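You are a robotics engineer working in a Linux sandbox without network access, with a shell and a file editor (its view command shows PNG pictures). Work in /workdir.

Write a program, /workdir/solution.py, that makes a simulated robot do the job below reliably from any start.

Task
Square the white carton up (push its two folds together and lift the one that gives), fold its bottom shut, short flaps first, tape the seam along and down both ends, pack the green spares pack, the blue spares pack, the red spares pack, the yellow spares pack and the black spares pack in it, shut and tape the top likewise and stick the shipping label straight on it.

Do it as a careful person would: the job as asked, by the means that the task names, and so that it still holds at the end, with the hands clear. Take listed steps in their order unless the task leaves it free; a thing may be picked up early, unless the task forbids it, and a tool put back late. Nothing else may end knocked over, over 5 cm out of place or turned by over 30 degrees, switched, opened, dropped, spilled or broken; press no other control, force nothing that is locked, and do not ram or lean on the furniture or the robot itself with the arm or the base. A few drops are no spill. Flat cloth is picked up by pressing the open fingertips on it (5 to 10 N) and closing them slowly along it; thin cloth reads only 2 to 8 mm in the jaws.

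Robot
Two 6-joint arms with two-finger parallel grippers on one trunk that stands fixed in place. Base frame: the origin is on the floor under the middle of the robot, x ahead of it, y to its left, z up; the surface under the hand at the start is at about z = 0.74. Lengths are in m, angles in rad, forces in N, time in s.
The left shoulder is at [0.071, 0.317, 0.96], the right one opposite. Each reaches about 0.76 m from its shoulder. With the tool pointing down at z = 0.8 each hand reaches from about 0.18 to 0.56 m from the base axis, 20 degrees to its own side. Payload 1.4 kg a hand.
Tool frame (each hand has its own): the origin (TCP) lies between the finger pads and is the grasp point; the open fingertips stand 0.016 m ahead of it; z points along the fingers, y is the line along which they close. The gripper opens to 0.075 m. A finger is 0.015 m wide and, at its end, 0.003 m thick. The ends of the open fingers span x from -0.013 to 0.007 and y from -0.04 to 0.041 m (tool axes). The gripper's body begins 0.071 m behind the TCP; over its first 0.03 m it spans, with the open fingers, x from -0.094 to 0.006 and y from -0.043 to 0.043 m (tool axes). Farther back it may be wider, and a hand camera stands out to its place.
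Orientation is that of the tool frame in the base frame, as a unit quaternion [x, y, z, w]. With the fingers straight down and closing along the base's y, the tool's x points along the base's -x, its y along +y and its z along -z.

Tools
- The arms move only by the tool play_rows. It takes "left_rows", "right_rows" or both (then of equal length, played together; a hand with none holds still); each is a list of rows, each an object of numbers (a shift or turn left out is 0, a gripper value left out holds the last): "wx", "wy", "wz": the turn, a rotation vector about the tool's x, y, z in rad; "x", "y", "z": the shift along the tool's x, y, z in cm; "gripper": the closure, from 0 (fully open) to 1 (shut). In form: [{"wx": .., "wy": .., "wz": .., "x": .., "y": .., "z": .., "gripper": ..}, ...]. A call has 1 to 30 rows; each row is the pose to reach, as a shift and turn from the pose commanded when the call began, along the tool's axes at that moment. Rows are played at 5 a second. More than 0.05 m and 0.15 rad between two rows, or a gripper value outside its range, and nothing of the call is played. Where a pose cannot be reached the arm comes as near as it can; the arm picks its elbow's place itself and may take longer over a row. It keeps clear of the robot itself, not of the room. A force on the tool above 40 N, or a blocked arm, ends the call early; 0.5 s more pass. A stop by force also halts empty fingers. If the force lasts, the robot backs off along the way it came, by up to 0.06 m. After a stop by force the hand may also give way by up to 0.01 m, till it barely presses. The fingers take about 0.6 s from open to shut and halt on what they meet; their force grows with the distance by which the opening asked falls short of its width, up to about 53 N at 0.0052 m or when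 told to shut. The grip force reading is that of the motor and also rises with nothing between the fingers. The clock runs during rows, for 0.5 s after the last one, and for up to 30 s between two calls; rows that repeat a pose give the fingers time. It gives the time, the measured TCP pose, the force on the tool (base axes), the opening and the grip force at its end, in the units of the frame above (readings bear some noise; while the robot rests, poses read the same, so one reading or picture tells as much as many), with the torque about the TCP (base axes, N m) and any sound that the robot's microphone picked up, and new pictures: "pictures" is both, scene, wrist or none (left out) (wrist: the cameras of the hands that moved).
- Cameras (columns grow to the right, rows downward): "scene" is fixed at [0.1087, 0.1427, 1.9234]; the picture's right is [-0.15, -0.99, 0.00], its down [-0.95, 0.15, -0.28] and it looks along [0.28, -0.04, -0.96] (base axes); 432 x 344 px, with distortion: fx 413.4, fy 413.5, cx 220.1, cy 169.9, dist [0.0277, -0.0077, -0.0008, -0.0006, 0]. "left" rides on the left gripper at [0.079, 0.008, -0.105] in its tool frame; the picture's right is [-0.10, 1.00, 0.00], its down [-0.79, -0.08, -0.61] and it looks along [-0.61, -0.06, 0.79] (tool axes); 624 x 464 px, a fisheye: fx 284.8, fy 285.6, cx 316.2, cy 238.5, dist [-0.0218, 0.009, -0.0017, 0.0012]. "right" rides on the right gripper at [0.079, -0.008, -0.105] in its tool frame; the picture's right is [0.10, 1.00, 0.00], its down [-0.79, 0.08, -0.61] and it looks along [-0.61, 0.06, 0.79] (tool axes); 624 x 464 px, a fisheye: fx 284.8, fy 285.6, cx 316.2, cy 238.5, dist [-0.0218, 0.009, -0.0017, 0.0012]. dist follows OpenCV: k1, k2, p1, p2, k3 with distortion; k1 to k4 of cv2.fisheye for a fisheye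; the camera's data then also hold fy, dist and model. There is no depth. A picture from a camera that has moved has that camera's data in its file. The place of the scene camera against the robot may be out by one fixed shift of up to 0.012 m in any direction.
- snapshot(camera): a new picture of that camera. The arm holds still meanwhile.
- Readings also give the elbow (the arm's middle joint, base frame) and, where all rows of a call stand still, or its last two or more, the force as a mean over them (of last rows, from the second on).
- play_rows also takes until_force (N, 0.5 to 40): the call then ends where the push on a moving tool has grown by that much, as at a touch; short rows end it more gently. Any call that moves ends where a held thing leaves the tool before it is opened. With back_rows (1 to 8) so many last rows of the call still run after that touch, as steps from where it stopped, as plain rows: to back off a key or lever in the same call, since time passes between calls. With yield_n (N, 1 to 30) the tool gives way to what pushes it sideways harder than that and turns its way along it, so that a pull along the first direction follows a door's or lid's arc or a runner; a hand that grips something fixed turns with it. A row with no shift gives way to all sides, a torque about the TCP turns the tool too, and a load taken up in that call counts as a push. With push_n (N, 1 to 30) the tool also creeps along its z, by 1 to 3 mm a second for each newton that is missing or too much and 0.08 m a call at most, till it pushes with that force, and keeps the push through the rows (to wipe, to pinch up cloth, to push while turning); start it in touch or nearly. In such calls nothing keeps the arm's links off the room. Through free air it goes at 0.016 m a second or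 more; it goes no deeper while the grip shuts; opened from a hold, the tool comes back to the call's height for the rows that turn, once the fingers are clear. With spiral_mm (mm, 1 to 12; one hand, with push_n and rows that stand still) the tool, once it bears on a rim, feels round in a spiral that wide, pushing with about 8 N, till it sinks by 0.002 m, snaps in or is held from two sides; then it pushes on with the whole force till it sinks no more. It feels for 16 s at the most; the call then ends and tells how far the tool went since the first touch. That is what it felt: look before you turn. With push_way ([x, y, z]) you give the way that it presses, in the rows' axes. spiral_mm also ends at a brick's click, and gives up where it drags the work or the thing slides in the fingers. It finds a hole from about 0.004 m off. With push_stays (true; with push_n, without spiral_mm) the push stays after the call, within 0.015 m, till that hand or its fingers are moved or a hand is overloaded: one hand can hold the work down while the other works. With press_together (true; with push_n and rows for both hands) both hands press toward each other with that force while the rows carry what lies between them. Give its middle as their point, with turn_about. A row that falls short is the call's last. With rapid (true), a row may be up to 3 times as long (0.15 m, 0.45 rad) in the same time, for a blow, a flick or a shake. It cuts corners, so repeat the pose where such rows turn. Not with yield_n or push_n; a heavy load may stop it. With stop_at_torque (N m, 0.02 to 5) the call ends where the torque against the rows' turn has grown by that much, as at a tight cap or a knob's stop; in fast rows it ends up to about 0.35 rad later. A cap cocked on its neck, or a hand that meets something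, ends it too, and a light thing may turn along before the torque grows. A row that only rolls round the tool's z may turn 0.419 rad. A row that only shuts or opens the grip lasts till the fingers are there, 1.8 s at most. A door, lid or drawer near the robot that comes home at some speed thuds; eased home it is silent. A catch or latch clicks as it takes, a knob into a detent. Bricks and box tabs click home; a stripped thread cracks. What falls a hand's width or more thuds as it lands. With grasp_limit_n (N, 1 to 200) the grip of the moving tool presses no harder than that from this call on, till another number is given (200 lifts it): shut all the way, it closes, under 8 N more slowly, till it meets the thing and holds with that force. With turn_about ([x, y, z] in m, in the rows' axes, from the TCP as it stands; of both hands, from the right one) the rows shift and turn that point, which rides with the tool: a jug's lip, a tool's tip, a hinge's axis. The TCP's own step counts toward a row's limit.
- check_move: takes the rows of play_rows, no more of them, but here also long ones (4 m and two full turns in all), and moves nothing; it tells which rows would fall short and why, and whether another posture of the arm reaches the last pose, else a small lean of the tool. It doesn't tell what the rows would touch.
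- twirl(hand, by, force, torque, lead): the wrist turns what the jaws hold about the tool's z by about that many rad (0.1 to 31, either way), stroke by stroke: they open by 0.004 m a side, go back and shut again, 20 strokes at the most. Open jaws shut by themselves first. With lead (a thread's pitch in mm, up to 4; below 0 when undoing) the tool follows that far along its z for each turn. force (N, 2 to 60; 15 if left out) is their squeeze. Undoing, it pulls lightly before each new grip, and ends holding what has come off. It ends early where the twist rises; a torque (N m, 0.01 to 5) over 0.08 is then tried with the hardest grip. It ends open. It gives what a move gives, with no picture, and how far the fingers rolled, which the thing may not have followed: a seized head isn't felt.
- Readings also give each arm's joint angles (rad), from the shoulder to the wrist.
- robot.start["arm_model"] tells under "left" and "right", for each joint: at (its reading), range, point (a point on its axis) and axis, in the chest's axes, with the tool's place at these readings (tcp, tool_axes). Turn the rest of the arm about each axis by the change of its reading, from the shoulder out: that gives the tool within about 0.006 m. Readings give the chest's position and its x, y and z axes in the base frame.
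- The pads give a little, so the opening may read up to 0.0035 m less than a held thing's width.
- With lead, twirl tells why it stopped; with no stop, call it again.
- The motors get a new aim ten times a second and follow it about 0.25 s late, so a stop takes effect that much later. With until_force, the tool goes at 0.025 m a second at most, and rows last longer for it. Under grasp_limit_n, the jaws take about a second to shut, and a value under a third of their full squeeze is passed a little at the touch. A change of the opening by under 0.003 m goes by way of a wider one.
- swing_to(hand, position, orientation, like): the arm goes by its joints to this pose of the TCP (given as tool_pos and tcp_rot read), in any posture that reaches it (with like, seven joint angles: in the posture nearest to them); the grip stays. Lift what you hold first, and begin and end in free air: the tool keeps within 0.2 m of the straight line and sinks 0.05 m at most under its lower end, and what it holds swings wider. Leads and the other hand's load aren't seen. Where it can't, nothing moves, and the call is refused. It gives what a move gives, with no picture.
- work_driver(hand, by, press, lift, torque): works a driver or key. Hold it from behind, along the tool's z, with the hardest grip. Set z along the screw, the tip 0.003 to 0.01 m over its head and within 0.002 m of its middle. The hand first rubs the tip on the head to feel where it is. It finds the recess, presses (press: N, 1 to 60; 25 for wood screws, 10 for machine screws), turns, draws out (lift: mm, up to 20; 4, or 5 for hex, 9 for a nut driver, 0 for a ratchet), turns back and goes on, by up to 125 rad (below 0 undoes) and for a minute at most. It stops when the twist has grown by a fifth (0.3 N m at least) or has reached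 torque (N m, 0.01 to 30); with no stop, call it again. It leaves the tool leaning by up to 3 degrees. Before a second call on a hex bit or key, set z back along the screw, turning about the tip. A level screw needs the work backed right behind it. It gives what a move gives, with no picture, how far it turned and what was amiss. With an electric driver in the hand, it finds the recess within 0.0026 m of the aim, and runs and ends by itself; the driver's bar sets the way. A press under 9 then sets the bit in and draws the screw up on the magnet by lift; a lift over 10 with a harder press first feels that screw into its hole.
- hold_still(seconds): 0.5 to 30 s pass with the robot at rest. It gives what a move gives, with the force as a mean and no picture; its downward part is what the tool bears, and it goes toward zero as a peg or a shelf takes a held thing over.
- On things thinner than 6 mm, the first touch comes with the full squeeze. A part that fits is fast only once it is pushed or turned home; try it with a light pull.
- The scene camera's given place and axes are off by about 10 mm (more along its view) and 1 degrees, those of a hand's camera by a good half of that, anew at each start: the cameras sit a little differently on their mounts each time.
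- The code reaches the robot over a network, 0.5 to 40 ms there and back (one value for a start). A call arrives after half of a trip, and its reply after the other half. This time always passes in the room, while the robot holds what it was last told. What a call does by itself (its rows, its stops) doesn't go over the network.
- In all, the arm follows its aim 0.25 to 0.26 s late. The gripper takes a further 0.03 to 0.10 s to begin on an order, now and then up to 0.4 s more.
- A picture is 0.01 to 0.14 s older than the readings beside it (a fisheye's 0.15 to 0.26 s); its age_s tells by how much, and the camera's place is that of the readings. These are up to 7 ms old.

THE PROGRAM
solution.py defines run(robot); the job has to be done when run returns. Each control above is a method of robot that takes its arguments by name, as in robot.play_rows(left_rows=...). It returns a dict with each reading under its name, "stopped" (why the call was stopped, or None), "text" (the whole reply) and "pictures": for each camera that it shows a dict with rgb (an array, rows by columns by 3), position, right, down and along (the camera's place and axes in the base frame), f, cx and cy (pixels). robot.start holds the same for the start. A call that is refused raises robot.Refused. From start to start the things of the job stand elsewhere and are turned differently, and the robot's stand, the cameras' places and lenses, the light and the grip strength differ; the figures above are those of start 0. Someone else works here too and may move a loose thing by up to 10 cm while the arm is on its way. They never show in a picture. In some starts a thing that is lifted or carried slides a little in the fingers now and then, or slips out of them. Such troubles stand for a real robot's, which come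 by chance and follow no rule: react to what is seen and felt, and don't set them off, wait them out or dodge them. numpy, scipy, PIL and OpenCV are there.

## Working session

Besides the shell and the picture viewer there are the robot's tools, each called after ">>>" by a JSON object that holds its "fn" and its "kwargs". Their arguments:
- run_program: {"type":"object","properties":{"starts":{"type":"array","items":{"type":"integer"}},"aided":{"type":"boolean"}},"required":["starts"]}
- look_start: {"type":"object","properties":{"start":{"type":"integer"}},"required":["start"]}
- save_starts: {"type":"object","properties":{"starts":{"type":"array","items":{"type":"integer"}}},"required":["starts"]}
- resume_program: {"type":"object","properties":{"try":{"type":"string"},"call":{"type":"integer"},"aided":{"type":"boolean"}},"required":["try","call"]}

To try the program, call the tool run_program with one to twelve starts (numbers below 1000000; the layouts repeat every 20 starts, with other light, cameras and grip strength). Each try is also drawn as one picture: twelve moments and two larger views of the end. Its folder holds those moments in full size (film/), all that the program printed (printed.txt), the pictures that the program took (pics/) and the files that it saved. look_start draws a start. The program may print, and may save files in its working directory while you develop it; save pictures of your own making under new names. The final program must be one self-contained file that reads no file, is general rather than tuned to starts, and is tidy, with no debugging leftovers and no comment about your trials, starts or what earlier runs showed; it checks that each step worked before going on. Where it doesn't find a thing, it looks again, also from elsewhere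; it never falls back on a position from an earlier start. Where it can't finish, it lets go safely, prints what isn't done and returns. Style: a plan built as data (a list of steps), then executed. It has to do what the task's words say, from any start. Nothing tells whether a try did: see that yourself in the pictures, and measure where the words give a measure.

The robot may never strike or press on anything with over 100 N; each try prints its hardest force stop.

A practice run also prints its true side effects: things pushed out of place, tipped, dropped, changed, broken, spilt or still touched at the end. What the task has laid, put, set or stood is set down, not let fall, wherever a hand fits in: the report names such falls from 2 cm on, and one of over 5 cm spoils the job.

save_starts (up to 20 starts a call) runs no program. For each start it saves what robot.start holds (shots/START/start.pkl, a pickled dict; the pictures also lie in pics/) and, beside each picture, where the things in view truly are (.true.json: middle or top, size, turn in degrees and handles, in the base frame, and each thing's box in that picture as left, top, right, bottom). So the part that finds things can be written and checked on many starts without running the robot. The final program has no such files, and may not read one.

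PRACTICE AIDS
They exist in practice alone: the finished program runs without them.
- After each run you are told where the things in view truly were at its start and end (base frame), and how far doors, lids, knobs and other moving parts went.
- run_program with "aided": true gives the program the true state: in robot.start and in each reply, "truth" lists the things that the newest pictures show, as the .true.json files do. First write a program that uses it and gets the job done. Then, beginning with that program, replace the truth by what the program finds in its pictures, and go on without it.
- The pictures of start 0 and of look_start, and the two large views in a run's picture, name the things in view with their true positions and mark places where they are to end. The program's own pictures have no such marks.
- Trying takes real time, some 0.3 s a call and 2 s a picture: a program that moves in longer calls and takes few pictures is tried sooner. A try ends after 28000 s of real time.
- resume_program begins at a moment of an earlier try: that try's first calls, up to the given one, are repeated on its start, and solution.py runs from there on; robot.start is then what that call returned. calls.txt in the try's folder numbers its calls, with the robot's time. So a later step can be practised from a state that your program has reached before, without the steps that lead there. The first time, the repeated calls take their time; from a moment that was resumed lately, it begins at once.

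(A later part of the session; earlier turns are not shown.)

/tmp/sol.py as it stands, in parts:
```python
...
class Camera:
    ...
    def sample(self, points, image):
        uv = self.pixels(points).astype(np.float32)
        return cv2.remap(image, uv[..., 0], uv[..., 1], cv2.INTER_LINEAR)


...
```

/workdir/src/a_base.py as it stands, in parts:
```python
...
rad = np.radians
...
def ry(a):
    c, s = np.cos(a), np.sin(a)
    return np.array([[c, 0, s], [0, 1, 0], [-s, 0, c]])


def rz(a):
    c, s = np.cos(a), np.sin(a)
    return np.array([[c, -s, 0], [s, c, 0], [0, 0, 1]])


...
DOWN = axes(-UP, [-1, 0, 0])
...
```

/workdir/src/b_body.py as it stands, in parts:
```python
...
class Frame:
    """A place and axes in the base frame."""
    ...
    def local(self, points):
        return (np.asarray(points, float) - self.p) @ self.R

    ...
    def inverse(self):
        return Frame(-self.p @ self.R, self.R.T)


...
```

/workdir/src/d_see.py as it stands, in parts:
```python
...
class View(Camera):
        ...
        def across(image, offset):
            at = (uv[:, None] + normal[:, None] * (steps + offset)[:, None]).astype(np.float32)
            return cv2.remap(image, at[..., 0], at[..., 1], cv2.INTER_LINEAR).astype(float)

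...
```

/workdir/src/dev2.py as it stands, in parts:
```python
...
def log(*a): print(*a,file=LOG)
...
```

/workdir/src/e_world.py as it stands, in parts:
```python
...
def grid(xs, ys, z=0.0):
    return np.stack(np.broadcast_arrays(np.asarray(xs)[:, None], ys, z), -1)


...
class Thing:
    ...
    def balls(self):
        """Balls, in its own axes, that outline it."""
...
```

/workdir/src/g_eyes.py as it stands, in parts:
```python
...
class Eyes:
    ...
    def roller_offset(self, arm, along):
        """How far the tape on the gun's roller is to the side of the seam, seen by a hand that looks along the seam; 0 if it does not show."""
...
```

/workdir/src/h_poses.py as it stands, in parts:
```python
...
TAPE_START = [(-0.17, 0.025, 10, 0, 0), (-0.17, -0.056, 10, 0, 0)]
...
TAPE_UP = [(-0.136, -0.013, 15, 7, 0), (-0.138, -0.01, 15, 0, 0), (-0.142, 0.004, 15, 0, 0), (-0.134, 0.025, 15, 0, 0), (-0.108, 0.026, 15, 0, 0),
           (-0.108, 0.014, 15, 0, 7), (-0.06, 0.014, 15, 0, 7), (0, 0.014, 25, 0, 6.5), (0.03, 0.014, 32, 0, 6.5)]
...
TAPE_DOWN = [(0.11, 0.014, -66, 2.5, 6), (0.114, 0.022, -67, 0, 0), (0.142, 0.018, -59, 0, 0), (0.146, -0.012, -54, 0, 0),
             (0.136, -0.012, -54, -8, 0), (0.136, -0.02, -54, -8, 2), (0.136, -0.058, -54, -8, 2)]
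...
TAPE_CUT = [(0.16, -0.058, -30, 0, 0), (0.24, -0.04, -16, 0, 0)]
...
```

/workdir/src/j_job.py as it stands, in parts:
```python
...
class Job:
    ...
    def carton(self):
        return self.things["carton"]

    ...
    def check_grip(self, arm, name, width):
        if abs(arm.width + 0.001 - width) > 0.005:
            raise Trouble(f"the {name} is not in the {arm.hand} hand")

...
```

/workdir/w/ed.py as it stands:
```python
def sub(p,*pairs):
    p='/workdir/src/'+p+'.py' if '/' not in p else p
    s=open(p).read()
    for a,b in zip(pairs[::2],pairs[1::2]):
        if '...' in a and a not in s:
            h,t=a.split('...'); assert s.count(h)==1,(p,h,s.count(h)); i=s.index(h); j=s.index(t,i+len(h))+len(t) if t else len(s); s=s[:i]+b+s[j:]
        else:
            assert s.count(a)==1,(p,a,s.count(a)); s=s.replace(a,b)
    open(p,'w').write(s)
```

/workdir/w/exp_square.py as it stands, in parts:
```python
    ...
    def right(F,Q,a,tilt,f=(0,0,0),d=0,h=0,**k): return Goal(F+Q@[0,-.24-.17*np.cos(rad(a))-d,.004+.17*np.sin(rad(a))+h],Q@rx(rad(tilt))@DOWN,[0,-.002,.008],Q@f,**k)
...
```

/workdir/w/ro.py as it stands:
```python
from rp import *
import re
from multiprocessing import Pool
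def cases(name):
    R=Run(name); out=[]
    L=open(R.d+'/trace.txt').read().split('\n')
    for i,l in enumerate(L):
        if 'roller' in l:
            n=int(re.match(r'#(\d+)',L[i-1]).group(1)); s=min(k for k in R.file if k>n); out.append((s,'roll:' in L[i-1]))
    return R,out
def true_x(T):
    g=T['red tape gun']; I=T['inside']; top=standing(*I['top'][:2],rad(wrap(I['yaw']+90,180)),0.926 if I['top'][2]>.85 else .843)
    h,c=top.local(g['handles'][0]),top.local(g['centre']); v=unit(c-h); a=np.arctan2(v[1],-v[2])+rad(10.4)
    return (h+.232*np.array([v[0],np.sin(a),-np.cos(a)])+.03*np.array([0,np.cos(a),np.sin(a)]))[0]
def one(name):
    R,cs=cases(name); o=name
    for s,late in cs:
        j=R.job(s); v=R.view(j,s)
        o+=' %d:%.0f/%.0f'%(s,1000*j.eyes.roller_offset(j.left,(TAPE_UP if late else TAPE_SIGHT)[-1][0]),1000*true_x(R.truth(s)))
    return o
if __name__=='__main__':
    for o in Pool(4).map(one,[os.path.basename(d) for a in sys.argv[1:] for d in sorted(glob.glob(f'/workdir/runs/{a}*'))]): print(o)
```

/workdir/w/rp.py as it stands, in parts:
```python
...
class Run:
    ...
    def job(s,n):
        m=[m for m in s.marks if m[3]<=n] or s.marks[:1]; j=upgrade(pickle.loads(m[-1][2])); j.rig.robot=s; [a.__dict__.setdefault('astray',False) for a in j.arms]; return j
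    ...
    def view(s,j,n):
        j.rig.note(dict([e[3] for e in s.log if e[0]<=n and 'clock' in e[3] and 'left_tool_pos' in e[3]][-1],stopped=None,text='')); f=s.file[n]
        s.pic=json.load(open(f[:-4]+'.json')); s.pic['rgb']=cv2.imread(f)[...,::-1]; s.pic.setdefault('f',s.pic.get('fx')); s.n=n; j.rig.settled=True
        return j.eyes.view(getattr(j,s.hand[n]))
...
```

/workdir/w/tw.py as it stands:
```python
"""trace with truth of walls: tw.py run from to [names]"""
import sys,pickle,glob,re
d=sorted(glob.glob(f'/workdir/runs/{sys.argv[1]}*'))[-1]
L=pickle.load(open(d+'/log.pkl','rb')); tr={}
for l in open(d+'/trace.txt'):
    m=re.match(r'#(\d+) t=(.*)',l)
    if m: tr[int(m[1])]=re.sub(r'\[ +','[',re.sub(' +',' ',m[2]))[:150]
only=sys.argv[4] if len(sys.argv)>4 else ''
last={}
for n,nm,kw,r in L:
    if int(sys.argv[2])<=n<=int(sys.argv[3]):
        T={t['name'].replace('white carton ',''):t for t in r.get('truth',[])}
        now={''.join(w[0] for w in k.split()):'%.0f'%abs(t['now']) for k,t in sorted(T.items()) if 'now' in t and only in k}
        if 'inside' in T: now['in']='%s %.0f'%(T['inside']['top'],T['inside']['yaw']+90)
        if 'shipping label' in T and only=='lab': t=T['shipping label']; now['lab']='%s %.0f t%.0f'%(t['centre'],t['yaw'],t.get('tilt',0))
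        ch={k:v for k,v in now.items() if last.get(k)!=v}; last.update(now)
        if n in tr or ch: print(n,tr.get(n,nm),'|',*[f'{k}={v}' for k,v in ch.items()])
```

View /workdir/w/a.png

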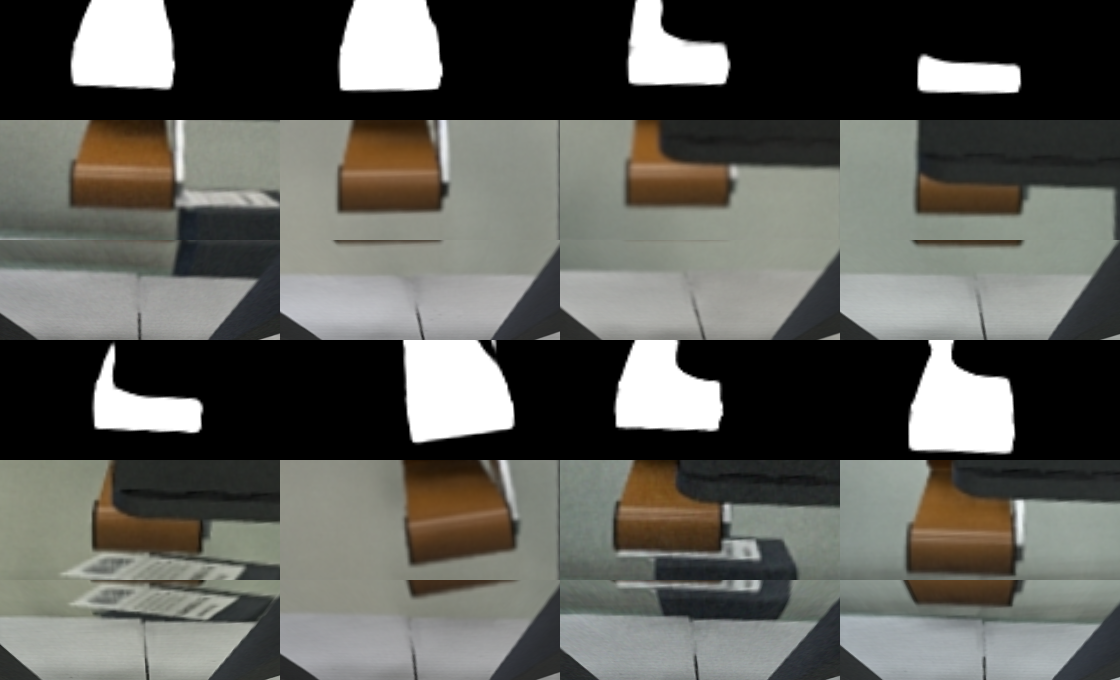

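```bash
cd /workdir/w; sed -n '444,470p' ../runs/104_start95/trace.txt | cut -c1-200; python tw.py 104_start95 483 490 zzz | cut -c1-330; cat ../src/f_plan.py
```

```text
#478 t=977 tape_seam:324 R e[ 7 13 -2] F[-2 -4  5] w21.8 m0.41  
#479 t=981 tape_seam:325 L e[-1  5 -1] F[0 0 1] w0.0 m0.54  
#480 t=983 tape_seam:326 L e[ 0  4 -1] F[-2  5 24] w0.0 m0.61  
#482 t=992 roll:274 R e[-1  2  1] F[-3 -7 -2] w21.8 m0.29 L e[ 0  5 -2] F[-1  6 24] w0.0 m0.61  
#483 t=993 tape_seam:328 L e[-1 -1  0] F[ 0  1 -2] w0.0 m0.54  
#484 t=997 stand_by:268 L e[ 0 -1  3] F[2 0 2] w0.0 m0.65  
#485 t=1000 tape_seam:330 R e[1 3 5] F[-3 -6 -4] w21.8 m0.44  
#486 t=1008 put:88 R e[0 0 0] F[-3  1  8] w22.2 m0.43  stopped in row 30 (right hand): the force on the tool passed its limit at 46 N (the readings are from after the stop); the commanded pose is now 
TROUBLE the move was stopped: stopped in row 30 (right hand): the force on the tool passed its limit at 46 N (the readings are from after the stop); the commanded pose is now the measured one
#488 t=1011 rest:36 L e[ 0 -2  0] F[ 2 -1  0] w0.0 m0.15  
#490 t=1013 put:88 R e[0 0 0] F[ 0  0 -3] w22.0 m0.44  stopped in row 3 (right hand): the force on the tool passed its limit at 43 N (the readings are from after the stop); the commanded pose is now t
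#492 t=1014 rest:36 L e[0 0 0] F[-3  0 -2] w0.0 m0.15  
#494 t=1016 put:88 R e[ 15 -14  10] F[-4  0  6] w21.7 m0.42  
#495 t=1018 put:90 R e[-21  -5   0] F[-3 -1  7] w21.8 m0.42  
#496 t=1019 put:93 R e[-4 -2  0] F[-1  0  2] w46.9 m0.42  
#497 t=1020 put:94 R e[ 4  2 -1] F[ 0 -1 -2] w46.9 m0.42  
#498 t=1022 rest:36 R e[3 0 0] F[ 0  0 -2] w46.9 m0.17  
#500 t=1028 locate:124 L e[-3 -1 -2] F[ 0 -1  1] w0.0 m0.28 R e[ 2 -2 -4] F[-1  2  1] w46.9 m0.17  
   fit [44.] 2   #503 misfit 0.298 upright 90 [ 0.515 -0.122] -9.4
   fit [88.] 2   #503 misfit 0.000 upright 90 [ 0.503 -0.2  ] -8.1
   taped 0.00
TROUBLE the right hand has no room to look
#505 t=1035 rest:36 L e[ 0 -2 -1] F[ 0  1 -2] w0.0 m0.15 R e[ 1 -2 -1] F[-2  0 -2] w46.9 m0.17  
#506 t=1039 locate:124 L e[-2 -2 -2] F[-4  0  0] w0.0 m0.25 R e[-1 -1 -2] F[1 1 0] w46.9 m0.19  
   fit [90.] 2   #509 misfit 0.000 upright 90 [ 0.5   -0.202] -9.0
   taped 0.00
TROUBLE the right hand has no room to look
483 993 tape_seam:328 L e[-1 -1 0] F[0 1 -2] w0.0 m0.54  | in=[0.468, -0.098, 0.748] -2
484 997 stand_by:268 L e[0 -1 3] F[2 0 2] w0.0 m0.65  |
485 1000 tape_seam:330 R e[1 3 5] F[-3 -6 -4] w21.8 m0.44  |
486 1008 put:88 R e[0 0 0] F[-3 1 8] w22.2 m0.43 stopped in row 30 (right hand): the force on the tool passed its limit at 46 N (the readings are from aft | in=[0.472, -0.193, 0.748] -19
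488 1011 rest:36 L e[0 -2 0] F[2 -1 0] w0.0 m0.15  |
490 1013 put:88 R e[0 0 0] F[0 0 -3] w22.0 m0.44 stopped in row 3 (right hand): the force on the tool passed its limit at 43 N (the readings are from afte | in=[0.495, -0.196, 0.748] -11
from b_rig import *
from e_world import *
from scipy.sparse.csgraph import dijkstra

LEVER = np.array([0.45, 0.45, 0.35, 0.25, 0.2, 0.12])
ROOMY, TIGHT = 0.025, -0.008
EASING = 0.05, 0.035, 0.022, 0.012, 0.005
UPPER_ARM, FINGERS, PALM_END = slice(8), slice(15, 35), 47


class Planner:
    """Finds poses and ways that are within reach and clear of the robot and of the things on the table."""

    def __init__(self, rig, things):
        self.rig, self.things = rig, things
        self.dice = np.random.default_rng(0)

    def outline(self, arm, q, strain=0.0, width=None, burden=None):
        """Balls that outline an arm, its hand and its load, and last the palm where the robot itself reckons it to be."""
        tool = np.r_[hand_balls(arm.width if width is None else width), arm.burden if burden is None else burden]
        limbs, palm = arm_balls(arm.hand, q + strain)
        return np.r_[limbs, Frame(*arm.pose(q)).balls(tool), palm]

    def posed(self, arm, goal=None, **shape):
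        goal = goal or arm.goal
        q = arm.motors(goal)[0]
        return self.outline(arm, q, arm.strain(q, goal), **shape)

    def gauge(self, arm, touch=(), things=None, partner=None, **shape):
        """A function that gives the arm's least gap at given motor angles; fingers and load may touch the named things."""
        things = self.things if things is None else things
        hard = np.array(TRUNK + [box for name, thing in things.items() if name not in touch for box in thing.boxes()])
        soft = np.array([box for name in touch if name in things for box in things[name].boxes()])
        if partner is None:
            partner = self.posed(self.rig.other(arm))

        def gap(q, strain=0.0):
            whole = self.outline(arm, q, strain, **shape)
            balls = whole[:-len(PALM)]
            body = np.delete(balls[:PALM_END], FINGERS, 0)[2:]
            above = balls[:, 2] - balls[:, 3] - TABLE
            least = min(box_gaps(balls[2:], hard).min(), above.min() + (ROOMY if touch else 0), above[FINGERS.stop:PALM_END].min(),
                        ball_gaps(balls[FINGERS.start:], balls[UPPER_ARM]).min() + 0.01, *(0.25 * np.linalg.norm((q - bad) * LEVER) for bad in arm.refused))
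            if len(soft):
                least = min(least, box_gaps(body, soft).min())
            return min(least, ball_gaps(whole, partner).min()) if len(partner) else least
        return gap

    def rate(self, arm, goals, gap, beat=-1.0):
        """The least room, in metres, that these goals leave to joint limits and obstacles."""
        least, angles = ROOMY, []
        for goal in goals:
            q, margin = arm.motors(goal)
            least = min(least, 0.15 * margin)
            if least <= beat:
                return least
            angles.append(q)
        for q, goal in zip(angles, goals):
            least = min(least, gap(q, arm.strain(q, goal) if goal.push.any() else 0.0))
            if least <= beat:
                break
        return least

    def best(self, arm, options, goals_for, beat=-1.0, enough=ROOMY, **scene):
        """The room left by the option whose goals leave the most, and that option; earlier ones are preferred."""
        gap, choice = self.gauge(arm, **scene), None
        for option in options:
            room = self.rate(arm, goals_for(*option), gap, beat + 0.001)
            if room > beat + 0.001:
                beat, choice = room, option
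                if room >= enough - 0.001:
                    break
        return beat, choice

    def choose(self, arm, what, options, goals_for, **scene):
        room, choice = self.best(arm, options, goals_for, TIGHT, **scene)
        if choice is None:
            raise Trouble(f"the {arm.hand} hand has no room to {what}")
        return choice

    def over_table(self, arm, q):
        """How far a carried thing is inside the part of the table on which it would stay if it fell."""
        if not arm.load:
            return ROOMY
        spot = self.things["table"].frame.local(Frame(*arm.pose(q))(arm.load[1]))
        return np.min(HALF_TABLE - np.abs(spot[:2])) - 0.06

    def route(self, arm, goal, **scene):
        """Goals that take the arm by its joints to a goal, round whatever is in the way and gently into a tight place."""
        clear = self.gauge(arm, width=max(arm.width, opening(goal.grip)) if goal.grip is not None else None, **scene)
        gap = lambda q: np.array([clear(q), self.over_table(arm, q)])
        ends = np.array([arm.motors(arm.goal)[0], arm.motors(goal)[0]])
        slack = np.array([gap(q) for q in ends])

        def free(q):
            wanted = slack + 10 * (room - 0.007) * np.linalg.norm((ends - q) * LEVER, axis=1, keepdims=True)
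            return np.all(gap(q) > np.minimum(room, wanted.min(0)) - [0.004, 0.004 + 3 * (ROOMY - room)])

        def passable(a, b):
            steps = np.linspace(a, b, 3 + int(np.linalg.norm((b - a) * LEVER) / 0.02))[1:-1]
            return all(map(free, steps[self.dice.permutation(len(steps))]))

        nodes, verdicts = list(ends), {}
        for count, room in ((0, ROOMY), (40, ROOMY), (80, ROOMY), (80, 0.018), (120, 0.012), (160, 0.008)):
            verdicts = {leg: True for leg in verdicts if verdicts[leg]}
            for scatter in self.dice.choice([0, 0.03, 0.03], count):
                end = (arm.goal, goal)[self.dice.integers(2)]
                shift = UP * self.dice.uniform(0, 0.2) - end.R[:, 2] * self.dice.uniform(0, 3 * scatter) + self.dice.normal(0, scatter, 3)
                q = arm.motors(end.but(shift))[0]
                q = q + self.dice.integers(2) * (self.dice.random(6) * (ends[self.dice.integers(2)] - q) + self.dice.normal(0, count / 300, 6))
                q = np.clip(q, Q_LOW + 0.08, Q_HIGH - 0.08)
                if free(q) and np.allclose(arm.motors(Goal(*arm.pose(q)))[0], q):
                    nodes.append(q)
            cost = np.linalg.norm((np.array(nodes)[:, None] - nodes) * LEVER, axis=2) + 0.02
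            while True:
                for (i, j), verdict in verdicts.items():
                    cost[i, j] = cost[j, i] = cost[i, j] * verdict
                before = dijkstra(cost, indices=1, return_predecessors=True)[1]
                if before[0] < 0:
                    break
                path = [0]
                while path[-1] != 1:
                    leg = tuple(sorted((path[-1], before[path[-1]])))
                    if leg not in verdicts:
                        verdicts[leg] = passable(nodes[leg[0]], nodes[leg[1]])
                    if not verdicts[leg]:
                        break
                    path.append(before[path[-1]])
                else:
                    last = nodes[path[-2]] - ends[1]
                    length = np.linalg.norm(last * LEVER)
                    easing = [ends[1] + last * rest / length for rest in EASING if rest < length and slack[1, 0] < 0.018]
                    return [Goal(*arm.pose(q)) for q in [nodes[k] for k in path[1:-1]] + easing] + [goal]
        raise Trouble(f"the {arm.hand} hand finds no clear way to {goal.spot.round(3)}")

    def go(self, goals, rest=0, speed=0.22, **scene):
        """Take the arms to their goals through free air: together if that is clear, else one after the other."""
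        pace = dict(speed=speed, spin=0.72, by_joints=True, rest=rest)
        if len(goals) == 2:
            ways = {arm: self.route(arm, goal, partner=(), **scene) for arm, goal in goals.items()}
            legs = max(map(len, ways.values()))
            tracks = []
            for arm, way in ways.items():
                angles = [arm.motors(goal)[0] for goal in [arm.goal] + way + way[-1:] * (legs - len(way))]
                tracks.append([self.outline(arm, q) for a, b in zip(angles, angles[1:]) for q in np.linspace(a, b, 16)])
            gaps = [ball_gaps(*pair).min() for pair in zip(*tracks)]
            if min(gaps) > min(ROOMY, gaps[0], gaps[-1]) - 0.002:
                return self.rig.move(ways, **pace)
            if ball_gaps(tracks[0][-1], tracks[1][0]).min() < ball_gaps(tracks[0][0], tracks[1][-1]).min():
                goals = dict(reversed(goals.items()))
        for arm, goal in goals.items():
            self.rig.move({arm: self.route(arm, goal, **scene)}, **pace)

    def viewpoint(self, arm, target, distance, slope, swing, roll=0):
        """The goal that has the hand's camera look at a target, which shows a little above the fingers."""
        x, y = (target - arm_base(arm.hand))[:2]
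        sight = rz(np.arctan2(y, x) - arm.side * rad(swing)) @ ry(rad(slope)) @ axes(X, -Y) @ rz(arm.side * rad(roll))
        return Goal(target - sight[:, 2] * distance, sight @ rx(-0.25) @ arm.eye[1].T, arm.eye[0])

    def varied_views(self, arm, target, count):
        """Clear viewpoints that differ as much as may be in the joints, in an order that is short to travel."""
        gap = self.gauge(arm)
        goals = [self.viewpoint(arm, target, *option) for option in product((0.34, 0.42), (42, 55, 70), (-30, 0, 30, 60), (-80, -40, 0, 40, 80))]
        goals = [goal for goal in goals if self.rate(arm, [goal], gap, 0.02) > 0.02]
        angles = np.array([arm.motors(goal)[0] for goal in [arm.goal] + goals]) * [1, 1, 1, 1, 1.3, 0.8]
        apart = np.linalg.norm(angles[:, None] - angles, axis=2)
        chosen, tour = [0], [0]
        while len(chosen) <= count:
            chosen.append(np.argmax(apart[chosen].min(0)))
        while len(tour) < len(set(chosen)):
            tour.append(min(set(chosen) - set(tour), key=apart[tour[-1]].__getitem__))
        return [goals[k - 1] for k in tour[1:]]


def at_rest(arm, out=0.0):
    return Goal([0.27, (0.33 + out) * arm.side, 0.99], rz(-arm.side * 0.8) @ DOWN)
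```

```bash
cd /workdir/w; cat slips.py | head -30; timeout 500 python slips.py 2>&1 | tail -40 | cut -c1-260; python tw.py 104_start88 236 247 zzz | cut -c1-300
```

```text
"""moves of things with no hand near, and drift in the hand: slips.py run"""
import sys; sys.path[:0]=['/workdir/src']
from dev2 import *
for d in [d for a in sys.argv[1:] for d in sorted(glob.glob(f'/workdir/runs/{a}*'))]:
  last={}; held={}; print(d[14:],end=': ')
  for n,nm,kw,r in pickle.load(open(d+'/log.pkl','rb')):
    if 'left_tool_pos' not in r: continue
    class R: start=r; Refused=None
    H={h:Frame(r[h+'_tool_pos'],Rot.from_quat(r[h+'_tcp_rot']).as_matrix()) for h in SIDE}
    if set((r.get('heard') or 'rip').split(', '))-{'rip','snap'}: print(f'[#{n} {r["heard"]}]',end=' ')
    if r['stopped']: print(f'[#{n} {r["stopped"][:50]}]',end=' ')
    for k,t in Spy(R).T.items():
        if k not in(*PACKS,'red tape gun','inside','label feeder','carton leaflet'): continue
        p=np.array(t.get('centre',t.get('top'))); h=min(H,key=lambda h:np.linalg.norm(H[h].p-p)); dist=np.linalg.norm(H[h].p-p)
        grip=r[h+'_finger_force']>20 and r[h+'_gripper_width']>.015 and dist<(.05 if k in PACKS else .08) and k!='inside'
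        if grip:
            l=H[h].local(p)
            if k in held and np.linalg.norm(l-held[k])>(.008 if k in PACKS else .013): print(f'[#{n} {k} slid {((l-held[k])*1000).round()} tilt {t.get("tilt")}]',end=' '); held[k]=l
            held.setdefault(k,l)
        else:
            if k in last and k not in held and np.linalg.norm(p-last[k][0])>.012 and (k!='inside' or min(dist,last[k][1])>.19): print(f'[#{last[k][2]}-{n} {k} moved {((p-last[k][0])*1000).round()}]',end=' ')
            held.pop(k,0)
        last[k]=p,dist,n
  print()
236 457 take:72 R e[-2 0 0] F[-1 1 0] w21.9 m0.20  | in=[0.474, -0.079, 0.921] 2
237 458 take:76 R e[2 -1 0] F[0 1 -8] w21.8 m0.20  |
239 467 tape_seam:313 R e[-3 1 1] F[0 0 -2] w21.8 m0.60  |
242 470 tape_seam:315 R e[13 1 21] F[0 0 2] w0.0 m0.31 thud  | in=[0.473, -0.078, 0.921] 2
243 471 roll:274 R e[0 0 0] F[1 1 -3] w0.0 m0.23 L e[0 0 0] F[0 1 13] w74.6 m0.24 stopped in row 2 (right hand): the held thing left the tool; the command |
245 473 let_go:123 L e[0 0 4] F[-2 2 6] w74.9 m0.24  |
246 475 let_go:124 L e[1 -4 0] F[1 -1 0] w74.6 m0.21  | in=[0.47, -0.052, 0.921] 4
247 swing_to | in=[0.469, -0.052, 0.921] 5
```

```bash
cd /workdir/w; ls ../runs | tail -70 | tr '\n' ' '; ls ../runs/*/log.pkl | wc -l; for r in 092 093 094 095 096 097 098 102 104; do ls ../runs/$r*/log.pkl >/dev/null 2>&1 && timeout 500 python slips.py $r 2>&1 | grep -o "^[0-9_a-z]*:\|\[[^]]*\(slid \[[^]]*\][^]]*\|thud[^]]*\)\]" | tr '\n' ' ' | sed 's/\([0-9]\{3\}_start\)/\n\1/g' | grep "\[" | cut -c1-300; done
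```

```text
092_start48 092_start49 092_start50 092_start51 092_start52 092_start53 092_start54 092_start55 092_start56 092_start59 093_start55 094_start57 094_start58 094_start60 094_start61 094_start62 094_start63 094_start64 094_start65 094_start66 094_start67 095_start0 096_start57 096_start61 096_start65 096_start67 096_start68 096_start69 096_start70 096_start71 096_start72 096_start73 096_start75 096_start79 097_start65 098_start70 099_start80 099_start81 099_start82 099_start83 099_start84 099_start86 099_start94 099_start96 099_start98 099_start99 100_start83 101_start0 101_start1 101_start2 102_start80 102_start81 102_start82 102_start83 102_start90 102_start95 102_start96 102_start98 102_start99 103_start95 104_start85 104_start87 104_start88 104_start89 104_start91 104_start92 104_start93 104_start95 104_start97 104_start98 160
092_start48: [#96 blue slid [-10.  -8.  -3.] tilt 1] [#114 red slid [13.  2.  5.] tilt 1] [#240 red tape gun slid [13. -7. -1.] tilt 90] [#246 red tape gun slid [-6.  8. 10.] tilt 92] [#319 green slid [-8. -3. -5.] tilt 21] [#339 blue slid [ 7.  7. -1.] tilt 12] [#357 red slid [-9.  1.  6.] tilt 8] 
092_start50: [#310 red tape gun slid [12. -6.  2.] tilt 90] [#321 red tape gun slid [-9. 15.  2.] tilt 78] 
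092_start52: [#118 black slid [-7.  4.  5.] tilt 1] [#147 blue slid [ 9. -9.  3.] tilt 1] [#176 red slid [-18.  -2.   5.] tilt 1] [#303 red tape gun slid [-30.   3. -10.] tilt 90] [#309 red tape gun slid [12. -7. -5.] tilt 92] [#318 red tape gun slid [15. -0.  3.] tilt 58] [#319 red tape gun slid [ 
092_start54: [#276 red tape gun slid [-4. 18.  7.] tilt 91] [#285 red tape gun slid [-17.  -0.  -3.] tilt 24] [#505 red tape gun slid [-9. 15.  8.] tilt 91] [#514 red tape gun slid [-17.   4.  -0.] tilt 47] [#515 red tape gun slid [  1.  -6. -12.] tilt 1] 
092_start55: [#210 red tape gun slid [-11.  -7.  -3.] tilt 93] [#211 red tape gun slid [-13. -10.   3.] tilt 97] [#212 red tape gun slid [17. 15. -1.] tilt 85] 
092_start59: [#93 black slid [-8. -8.  3.] tilt 1] [#225 red tape gun slid [-5. 18.  4.] tilt 92] 
094_start58: [#222 red tape gun slid [22. -3. -1.] tilt 92] [#230 red tape gun slid [-11.  10.   2.] tilt 93] [#237 red tape gun slid [13. -5. -3.] tilt 92] [#238 red tape gun slid [-16.   1.   4.] tilt 24] [#450 red tape gun slid [18. -1. -1.] tilt 90] [#460 red tape gun slid [-10.   8.   0.] tilt 
094_start60: [#249 red tape gun slid [-2. 28.  6.] tilt 92] [#258 red tape gun slid [-21.   1.   1.] tilt 45] [#479 red tape gun slid [30. -5.  2.] tilt 90] [#482 red tape gun slid [-11. -14.   4.] tilt 91] [#485 red tape gun slid [-4. 22.  6.] tilt 92] [#494 red tape gun slid [-12.   4.  -5.] tilt 
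094_start62: [#253 red tape gun slid [ -9.   6. -12.] tilt 90] [#258 red tape gun slid [ 7. -7. 13.] tilt 10] [#331 blue slid [-7. -6. -2.] tilt 16] [#366 yellow slid [ 4. -3. -6.] tilt 36] [#464 red tape gun slid [ -7.   7. -14.] tilt 91] [#470 red tape gun slid [ 7. -6. 15.] tilt 1] 
094_start65: [#230 red tape gun slid [13. -3.  1.] tilt 90] [#241 red tape gun slid [-9. 12.  1.] tilt 90] [#245 red tape gun slid [11. -8.  1.] tilt 91] [#246 red tape gun slid [-14.   0.  -1.] tilt 2] 
094_start66: [#232 red tape gun slid [20. -5.  3.] tilt 91] [#239 red tape gun slid [-9. 11.  5.] tilt 92] [#248 red tape gun slid [-13.  -6.  -8.] tilt 0] [#332 blue slid [-4.  7.  8.] tilt 14] [#342 red slid [ 4. -9. -0.] tilt 1] [#375 yellow slid [-5.  6.  5.] tilt 13] [#392 black slid [ 7. -6. -
094_start67: [#93 yellow slid [ -4. -10.  -1.] tilt 0] [#249 red tape gun slid [-13.  -1.  -5.] tilt 90] [#267 red tape gun slid [12.  3.  5.] tilt 0] [#298 red tape gun slid [-14.   1.  -5.] tilt 91] [#303 red tape gun slid [13. -3.  1.] tilt 91] [#337 red tape gun slid [-12.  -2.  -5.] tilt 90] [#
096_start61: [#111 black slid [ 2. -8. -0.] tilt 0] 
096_start65: [#241 red tape gun slid [10. -9. -0.] tilt 90] [#247 red tape gun slid [-4. 14.  3.] tilt 92] [#452 red tape gun slid [15.  1. -0.] tilt 90] 
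096_start67: [#93 yellow slid [-3. -9. -1.] tilt 1] [#239 red tape gun slid [-13.  -1.  -4.] tilt 90] [#338 blue slid [ 5. -4.  6.] tilt 13] [#371 red slid [-0. -1.  9.] tilt 11] [#388 yellow slid [-1.  6.  6.] tilt 13] [#404 black slid [-1.  9.  3.] tilt 14] [#473 red tape gun slid [-11.  -6.  -6.]
096_start68: [#94 blue slid [-10.  -8.  -2.] tilt 1] [#247 red tape gun slid [17. -5.  0.] tilt 90] [#254 red tape gun slid [-9.  9. 11.] tilt 91] [#263 red tape gun slid [ -9.  -3. -10.] tilt 0] [#327 green slid [-1.  7.  6.] tilt 19] [#345 blue slid [ 6.  7. -2.] tilt 12] [#371 yellow slid [ 3. 12
096_start70: [#302 red tape gun slid [13. -5.  3.] tilt 90] [#313 red tape gun slid [-7. 13. -3.] tilt 89] [#364 green slid [ 0. -5. -7.] tilt 17] [#554 red tape gun slid [  9. -10.   2.] tilt 89] [#563 red tape gun slid [-7. 15. -1.] tilt 89] 
096_start71: [#256 red tape gun slid [14. -3. -3.] tilt 90] [#470 red tape gun slid [14. -2. -1.] tilt 89] 
096_start72: [#93 green slid [12. -1.  3.] tilt 1] [#113 yellow slid [-9. -5.  6.] tilt 1] [#140 blue slid [15. 15. 11.] tilt 1] [#170 red slid [-6. -6.  2.] tilt 1] [#296 red tape gun slid [-31.   1.  -8.] tilt 91] [#302 red tape gun slid [16. -7. -4.] tilt 92] [#313 red tape gun slid [15.  6. 14.]
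102_start80: [#246 red tape gun slid [-6. 28.  5.] tilt 94] [#254 red tape gun slid [ 10. -10.  -2.] tilt 93] [#255 red tape gun slid [-27.   6.   0.] tilt 18] [#484 red tape gun slid [-6. 23.  6.] tilt 92] [#492 red tape gun slid [ 10. -10.   1.] tilt 91] [#493 red tape gun slid [-22.   6. -11.] ti
102_start81: [#102 black slid [ 3. -8.  1.] tilt 1] [#264 red tape gun slid [13.  2. -2.] tilt 94] [#266 red tape gun slid [-14.  -1.   7.] tilt 4] [#312 green slid [5. 6. 6.] tilt 13] [#355 red slid [-12.   2.   1.] tilt 24] [#357 red slid [-3. -9. -5.] tilt 3] [#359 red slid [11.  7.  4.] tilt 20]
102_start82: [#273 red tape gun slid [ -7.   7. -12.] tilt 91] [#278 red tape gun slid [ 9. -8. 13.] tilt 11] [#341 blue slid [-6. -6. -2.] tilt 15] [#524 red tape gun slid [ -3.   6. -14.] tilt 90] [#530 red tape gun slid [ 2. -5. 15.] tilt 1] 
102_start90: [#297 red tape gun slid [13. -6.  1.] tilt 89] [#308 red tape gun slid [-8. 13. -2.] tilt 89] [#312 red tape gun slid [ 9. -9.  2.] tilt 89] [#314 red tape gun slid [-15.   2.  -2.] tilt 1] [#359 green slid [-0. -5. -7.] tilt 14] [#432 yellow slid [-6.  1. 10.] tilt 21] [#598 red tape g
102_start96: [#387 thud] [#527 red tape gun slid [ 4. -2. 16.] tilt 94] 
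102_start98: [#222 red tape gun slid [17. -4. -2.] tilt 90] [#229 red tape gun slid [-10.  10.   1.] tilt 93] [#471 red tape gun slid [15. -2.  2.] tilt 90] [#486 red tape gun slid [-15.   4.  -0.] tilt 10] [#529 red tape gun slid [20. -2.  3.] tilt 92] [#545 red tape gun slid [-14.   2.   4.] tilt 
102_start99: [#93 black slid [-13.  -2.   6.] tilt 1] [#218 red tape gun slid [28. -5.  6.] tilt 95] [#225 red tape gun slid [-10.  17.   4.] tilt 95] [#233 red tape gun slid [14. -7. -2.] tilt 94] [#234 red tape gun slid [-16.  12.   2.] tilt 61] [#235 red tape gun slid [ -5. -12.  -9.] tilt 4] [#2
104_start85: [#237 red tape gun slid [14. -4. -1.] tilt 90] [#249 red tape gun slid [-8. 11.  5.] tilt 92] 
104_start87: [#93 yellow slid [ -6. -13.  -1.] tilt 1] [#265 red tape gun slid [-13.  -4.  -4.] tilt 90] [#278 red tape gun slid [13.  2. -0.] tilt 90] [#380 red slid [ 1. -2. 10.] tilt 6] [#397 yellow slid [ 3. 11.  3.] tilt 13] [#406 black slid [7. 1. 9.] tilt 19] [#413 black slid [0. 9. 3.] tilt 
104_start88: [#93 blue slid [-8. -9. -3.] tilt 1] [#111 red slid [-4. -7.  2.] tilt 2] [#238 red tape gun slid [15. -6. -1.] tilt 82] [#242 thud] 
104_start91: [#267 red tape gun slid [10. -9. -2.] tilt 90] [#276 red tape gun slid [-5. 12.  5.] tilt 91] [#484 red tape gun slid [12. -5. -2.] tilt 90] [#505 red tape gun slid [-12.   5.   2.] tilt 0] 
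104_start92: [#94 green slid [11. -1.  2.] tilt 1] [#114 yellow slid [-9. -6.  6.] tilt 1] [#133 blue slid [-26. -20. -10.] tilt 4] [#134 blue slid [24.  1. 11.] tilt 0] [#162 red slid [-22. -10.   3.] tilt 1] [#287 red tape gun slid [-30.   5. -10.] tilt 90] [#299 red tape gun slid [ 14. -10.  -5.]
104_start95: [#494 red tape gun slid [ -8.   3. -28.] tilt 32] 
104_start97: [#329 green slid [-7. -5. -5.] tilt 15] 
104_start98: [#219 red tape gun slid [16. -5. -1.] tilt 90] [#231 red tape gun slid [-8. 12.  1.] tilt 93] [#364 thud] [#468 red tape gun slid [15. -5.  1.] tilt 90] [#480 red tape gun slid [-9.  9.  4.] tilt 91] 
```

```bash
cd /workdir/w; python - <<'E'
from ed import sub
sub('g_eyes','''        light = view.sample(top(grid(across, along + np.linspace(0.035, 0.08, 16), SKIN)), view.log[..., 1].copy()).mean(1, keepdims=True)
        dark = cv2.morphologyEx(light, cv2.MORPH_BLACKHAT, np.ones((17, 1)))[:, 0] * (np.abs(across) < 0.025)
        seam = across[np.argmax(dark)] if dark.max() > 0.06 else 0
''','''        ahead = grid(across, np.linspace(0.03, 0.08, 16), SKIN)
        lines = [top(ahead @ rz(slant) + Y * max(along, -0.065)) for slant in np.linspace(-0.08, 0.08, 9)]
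        light = np.transpose([view.sample(points, view.log[..., 1].copy()).mean(1) for points in lines])
        dark = cv2.morphologyEx(light, cv2.MORPH_BLACKHAT, np.ones((17, 1))).max(1) * (np.abs(across) < 0.02)
        seam = across[np.argmax(dark)] if dark.max() > 0.06 else 0
''')
sub('h_poses','''def taping(carton, way, aside=0.0):
    """The gun along a way, aimed off the seam by as much as the arm and the carton give sideways there."""
    grasp = TAPING_GRASPS[carton.stance]
''','''def taping_grasp(carton, aside=0.0):
    """The grasp on the tape gun; if that has to be aimed far off the seam, it has turned in the fingers."""
    turned = (aside - np.clip(aside, -0.01, 0.01)) / (ROLLER[0] - TAPING_HOLD)
    return Frame([TAPING_HOLD, 0, ROLL[2]], ry(rad(TAPING_TILTS[carton.stance]) + turned) @ rz(np.pi) @ DOWN)


def taping(carton, way, aside=0.0):
    """The gun along a way, aimed off the seam by as much as the arm and the carton give sideways there."""
    grasp = taping_grasp(carton, aside)
''','''TAPING_GRASPS = {stance: Frame([0.045, 0, ROLL[2]], ry(rad(tilt)) @ rz(np.pi) @ DOWN) for stance, tilt in (("on flaps", 10), ("upright", 0))}
TAPING_AIMS = {"on flaps": 0.003, "upright": -0.004}''','''TAPING_HOLD, TAPING_TILTS, TAPING_AIMS = 0.045, {"on flaps": 10, "upright": 0}, {"on flaps": 0.003, "upright": -0.004}''')
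sub('j_job','''        self.held[arm] = name, self.things.pop(name), grasp
        arm.load, arm.burden = (thing.weight, grasp.local(thing.centre)), grasp.inverse().balls(thing.balls())
''','''        self.hold(arm, name, self.things.pop(name), grasp)
''','''    def part_with(self''','''    def hold(self, arm, name, thing, grasp):
        self.held[arm] = name, thing, grasp
        arm.load, arm.burden = (thing.weight, grasp.local(thing.centre)), grasp.inverse().balls(thing.balls())

    def part_with(self''')
sub('l_carton','''    job.tape_aside += trial - job.eyes.roller_offset(job.left, way[-1][0])
''','''    name, gun, _ = job.held[job.right]
    job.check_grip(job.right, name, gun.width)
    job.tape_aside += trial - job.eyes.roller_offset(job.left, way[-1][0])
    job.hold(job.right, name, gun, taping_grasp(job.carton, job.tape_aside))
''','TAPING_GRASPS[carton.stance]','taping_grasp(carton)')
sub('k_table','TAPING_GRASPS[carton.stance]','taping_grasp(carton)')
E
grep -n "TAPING_GRASPS" ../src/*.py *.py; sed -i "s|o+=' %d:%.0f/%.0f'%(s,\(.*\),1000\*true_x(R.truth(s)))|o+=' %d:%.0f/%.0f/%.0f'%(s,\1,1000*true_x(R.truth(s)),1000*true_x(R.truth(s+(9 if late else 2))))|" ro.py; python ro.py 104; python - <<'E'
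from rp import *
R=Run('104_start95')
for n in (218,468):
    j=R.job(n)
    for a in (-.04,-.025,0,.025,.04): print(n,a,round(min(map(j.right.margin,taping(j.carton,TAPE_START+TAPE_UP+TAPE_DOWN+TAPE_CUT,a))),2),end='; ')
E
cat ../src/b_rig.py | sed -n '/^class Rig/,$p'
```

```text
../src/i_layout.py:33:    return Knack("right", "run the tape gun", keys, width=0.022, burden=TAPING_GRASPS[stance].inverse().balls(make_gun().balls()))
../src/i_layout.py:68:TAPE = {stance: tape_knack(stance) for stance in TAPING_GRASPS}
anc2.py:17:    R=Run(r); j=R.job(n); C=j.carton; j.right.load=(3.8,TAPING_GRASPS[C.stance].local(make_gun().centre))
anc3.py:7:    R=Run(r); j=R.job(n); C=j.carton; j.right.load=(3.8,TAPING_GRASPS[C.stance].local(make_gun().centre))
anc6.py:4:    R=Run(r); j=R.job(n); C=j.carton; j.right.load=(3.8,TAPING_GRASPS[C.stance].local(make_gun().centre))
anc8.py:11:    h_poses.TAPING_GRASPS[stance]=Frame([0.045, 0, ROLL[2]], ry(rad(tilt)) @ rz(np.pi) @ DOWN); TAPE[stance]=tape_knack(stance)
e2.py:8:    grasp = TAPING_GRASPS[carton.stance]
e2.py:11:    grasp = TAPING_GRASPS[carton.stance]
exp_aim.py:6:    job.take(right,"gun",TAPING_GRASPS[carton.stance])
exp_inhand.py:8:    a=job.right; gun=job.things['gun']; G0=TAPING_GRASPS['on flaps']
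exp_inhand.py:14:            job.take(a,'gun',G); snap(G); TAPING_GRASPS['on flaps']=G
rol2.py:11:            h,c=top.local(g['handles'][0]),top.local(g['centre']); v=unit(c-h); j.right.read(r); H=Frame(*j.right.pose()); G=TAPING_GRASPS[st]
class Rig:
    """Both arms, moved by goals in the base frame."""

    def __init__(self, robot):
        self.robot, self.last, self.settled = robot, robot.start, True
        self.left, self.right = self.arms = [Arm(hand, robot.start) for hand in SIDE]

    def other(self, arm):
        return self.right if arm is self.left else self.left

    def note(self, reply):
        """Take in a reply; gives the row at which card merely slid out from between the fingers, which is no trouble."""
        self.last, self.settled = reply, False
        why = reply["stopped"] or "".join(re.findall(r"the arm would meet [^;]*", reply["text"])[:1])
        for arm in self.arms:
            arm.read(reply)
            short = f"{arm.hand} hand out of reach" in reply["text"]
            arm.astray |= bool(why) or short
            arm.refused += [arm.q] * (short and "body" in why)
        slip = re.search(r"(\d*) \((\w+) hand\): the held thing left", why)
        if slip and not getattr(self, slip[2]).load:
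            return max(int(slip[1] or 1), 1)
        if why:
            for arm in self.arms:
                arm.told, arm.aim, arm.goal = None, arm.q, Goal(*arm.pose())
            raise Trouble("the move was stopped: " + why)

    def regain(self, arms):
        """Rows start from the pose last commanded: where that is not known, command the one last told outright, or else the present one."""
        for arm in self.arms[::-1] * 4:
            if arm.astray and (arm.told or arm in arms):
                poses = [arm.told] * bool(arm.told) + [(arm.reading[0] + UP * 0.002, arm.reading[1])]
                arm.told, arm.astray = arm.reading, False
                for p, R in poses:
                    with suppress(self.robot.Refused):
                        self.note(self.robot.swing_to(hand=arm.hand, position=p.tolist(), orientation=Rot.from_matrix(R).as_quat().tolist()))
                        arm.told = p, R
                        break

    def between(self, arm, a, b, share, by_joints):
        goal = a.toward(b, share)
        if by_joints and share < 1:
            qa, qb = arm.motors(a)[0], arm.motors(b)[0]
            p, R = arm.pose(qa + share * (qb - qa))
            goal = Goal(p + R @ goal.point, R, goal.point, goal.push, goal.grip)
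        return goal

    def move(self, goals, speed=0.15, spin=0.65, by_joints=False, rest=0, **options):
        """Take each arm through its goals, all arms in step."""
        goals = {arm: [arm.goal] + (g if isinstance(g, list) else [g]) for arm, g in goals.items()}
        paths = {arm: [] for arm in goals}
        for k in range(1, max(map(len, goals.values()))):
            legs = {arm: (g[min(k - 1, len(g) - 1)], g[min(k, len(g) - 1)]) for arm, g in goals.items()}
            seconds = 0.2
            for arm, leg in legs.items():
                probe = [self.between(arm, *leg, share, by_joints) for share in np.linspace(0, 1, 7 if by_joints else 2)]
                for a, b in zip(probe, probe[1:]):
                    seconds = max(seconds, (len(probe) - 1) * max(np.linalg.norm(b.p - a.p) / speed, np.linalg.norm(rotvec(a.R.T @ b.R)) / spin))
            n = int(np.ceil(5 * seconds - 1e-6))
            for arm, leg in legs.items():
                paths[arm] += [self.between(arm, *leg, (i + 1) / n, by_joints) for i in range(n)]
        self.play({arm: path + path[-1:] * rest for arm, path in paths.items()}, **options)

    def play(self, paths, **options):
        """Play goals as rows."""
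        self.regain(paths)
        steps = [{arm: Goal(*arm.order(goal), grip=goal.grip) for arm, goal in zip(paths, goals)} for goals in zip(*paths.values())]
        steps = subdivided({arm: Goal(*arm.told) for arm in paths}, steps)
        while steps:
            rows = {arm.hand + "_rows": [] for arm in paths}
            count = 0
            for step in steps[:30]:
                turns = {arm: rotvec(arm.told[1].T @ step[arm].R) for arm in paths}
                if max(map(np.linalg.norm, turns.values())) > 2.6:
                    break
                count += 1
                for arm, goal in step.items():
                    values = [*(100 * arm.told[1].T @ (goal.p - arm.told[0])), *turns[arm]] + [goal.grip] * (goal.grip is not None)
                    rows[arm.hand + "_rows"].append(dict(zip(("x", "y", "z", "wx", "wy", "wz", "gripper"), map(float, values))))
            count = self.note(self.robot.play_rows(**rows, **options)) or count
            for arm, goal in steps[count - 1].items():
                arm.told = goal.p, goal.R
            self.regain(paths)
            steps = subdivided({arm: Goal(*arm.told) for arm in paths}, steps[count:])
        for arm, path in paths.items():
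            arm.goal = path[-1].but()

    def wait(self, seconds):
        self.note(self.robot.hold_still(seconds=seconds))
        self.settled = True

    def settle(self):
        if not self.settled:
            self.wait(0.5)

    def grip(self, closure, *arms, **options):
        self.play({arm: [arm.goal.but(grip=closure)] for arm in arms}, **options)Traceback (most recent call last):
  File "/workdir/w/ro.py", line 1, in <module>
    from rp import *
  File "/workdir/w/rp.py", line 3, in <module>
    from dev2 import *
  File "/workdir/src/dev2.py", line 2, in <module>
    from n_run import *
  File "/workdir/src/n_run.py", line 1, in <module>
    from m_label import *
  File "/workdir/src/m_label.py", line 1, in <module>
    from l_carton import *
  File "/workdir/src/l_carton.py", line 1, in <module>
    from k_table import *
  File "/workdir/src/k_table.py", line 1, in <module>
    from j_job import *
  File "/workdir/src/j_job.py", line 2, in <module>
    from i_layout import *
  File "/workdir/src/i_layout.py", line 68, in <module>
    TAPE = {stance: tape_knack(stance) for stance in TAPING_GRASPS}
                                                     ^^^^^^^^^^^^^
NameError: name 'TAPING_GRASPS' is not defined. Did you mean: 'TAPING_AIMS'?
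Traceback (most recent call last):
  File "<stdin>", line 1, in <module>
  File "/workdir/w/rp.py", line 3, in <module>
    from dev2 import *
  File "/workdir/src/dev2.py", line 2, in <module>
    from n_run import *
  File "/workdir/src/n_run.py", line 1, in <module>
    from m_label import *
  File "/workdir/src/m_label.py", line 1, in <module>
    from l_carton import *
  File "/workdir/src/l_carton.py", line 1, in <module>
    from k_table import *
  File "/workdir/src/k_table.py", line 1, in <module>
    from j_job import *
  File "/workdir/src/j_job.py", line 2, in <module>
    from i_layout import *
  File "/workdir/src/i_layout.py", line 68, in <module>
    TAPE = {stance: tape_knack(stance) for stance in TAPING_GRASPS}
                                                     ^^^^^^^^^^^^^
NameError: name 'TAPING_GRASPS' is not defined. Did you mean: 'TAPING_AIMS'?
```

```bash
cd /workdir/w; sed -i 's/TAPING_GRASPS\[stance\]/taping_grasp(stance)/; s/for stance in TAPING_GRASPS/for stance in TAPING_TILTS/' ../src/i_layout.py
sed -i 's/def taping_grasp(carton, aside/def taping_grasp(stance, aside/; s/TAPING_TILTS\[carton.stance\]/TAPING_TILTS[stance]/; s/taping_grasp(carton, aside)/taping_grasp(carton.stance, aside)/' ../src/h_poses.py
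sed -i 's/taping_grasp(carton)/taping_grasp(carton.stance)/; s/taping_grasp(job.carton, /taping_grasp(job.carton.stance, /' ../src/l_carton.py ../src/k_table.py
python ro.py 104; python - <<'E'
from rp import *
R=Run('104_start95')
for n in (218,468):
    j=R.job(n)
    for a in (-.04,-.025,0,.025,.04): print(n,a,round(min(map(j.right.margin,taping(j.carton,TAPE_START+TAPE_UP+TAPE_DOWN+TAPE_CUT,a))),2),end='; ')
E
```

```text
104_start85 239:-3/2/4 245:4/4/4 453:-8/-5/1 459:-5/-0/-2
104_start87 263:-2/1/-1 269:5/-0/4 484:-5/-2/-2 490:4/4/5
104_start88 241:-1/2/3
104_start89 231:-5/-1/-1 237:1/-2/-2 480:3/10/18 486:-3/0/-8
104_start91 265:-5/-5/-3 271:1/-1/-0 486:-7/-7/-4 492:-5/-3/-8
104_start92 289:-4/-1/2 295:5/1/-1 561:-6/-4/1 567:-0/-1/-1
104_start93 250:-6/-3/-2 256:2/-0/1 499:-7/-7/-6 505:-0/-3/-0
104_start95 218:-12/-5/-2 224:1/-1/2 468:27/26/30 474:29/31/28
104_start97 252:-11/-9/-8 258:-3/-8/-5 476:-12/-11/-4 482:-4/-4/-6
104_start98 221:-8/-3/-3 227:-4/-5/-10 470:-11/-9/-7 476:-9/-8/-9
218 -0.04 0.24; 218 -0.025 0.3; 218 0 0.31; 218 0.025 0.16; 218 0.04 0.01; 468 -0.04 0.11; 468 -0.025 0.22; 468 0 0.23; 468 0.025 0.06; 468 0.04 -0.1; 
```

```bash
cd /workdir/w; python tw.py 104_start92 419 436 zzz | cut -c1-290
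```

```text
419 814 stow:213 R e[-3 1 -2] F[0 -1 1] w59.8 m0.18  |
423 820 rest:36 R e[0 1 0] F[-1 -1 -2] w59.8 m0.09  |
424 824 stow:216 L e[0 0 0] F[5 1 0] w34.3 m0.02 stopped in row 9 (left hand): the force on the tool passed its limit at 40 N (the readings are from after |
426 825 rest:36 R e[0 0 0] F[-2 0 -1] w59.8 m0.09  |
428 826 put:88 L e[0 0 0] F[6 1 0] w34.3 m0.02 stopped in row 1 (left hand): the force on the tool passed its limit at 40 N (the readings are from after t |
430 828 rest:36 R e[-1 0 -1] F[3 1 3] w59.8 m0.09  |
432 830 put:88 L e[-4 0 4] F[0 0 1] w34.3 m0.12  |
433 832 put:90 L e[0 1 3] F[-3 1 1] w34.3 m0.15  |
434 834 put:93 L e[0 0 -1] F[-5 0 1] w60.2 m0.15  |
435 835 put:94 L e[19 -2 0] F[-7 1 0] w60.2 m0.07  |
436 838 rest:36 L e[-3 0 2] F[1 0 2] w60.2 m0.25  |
```

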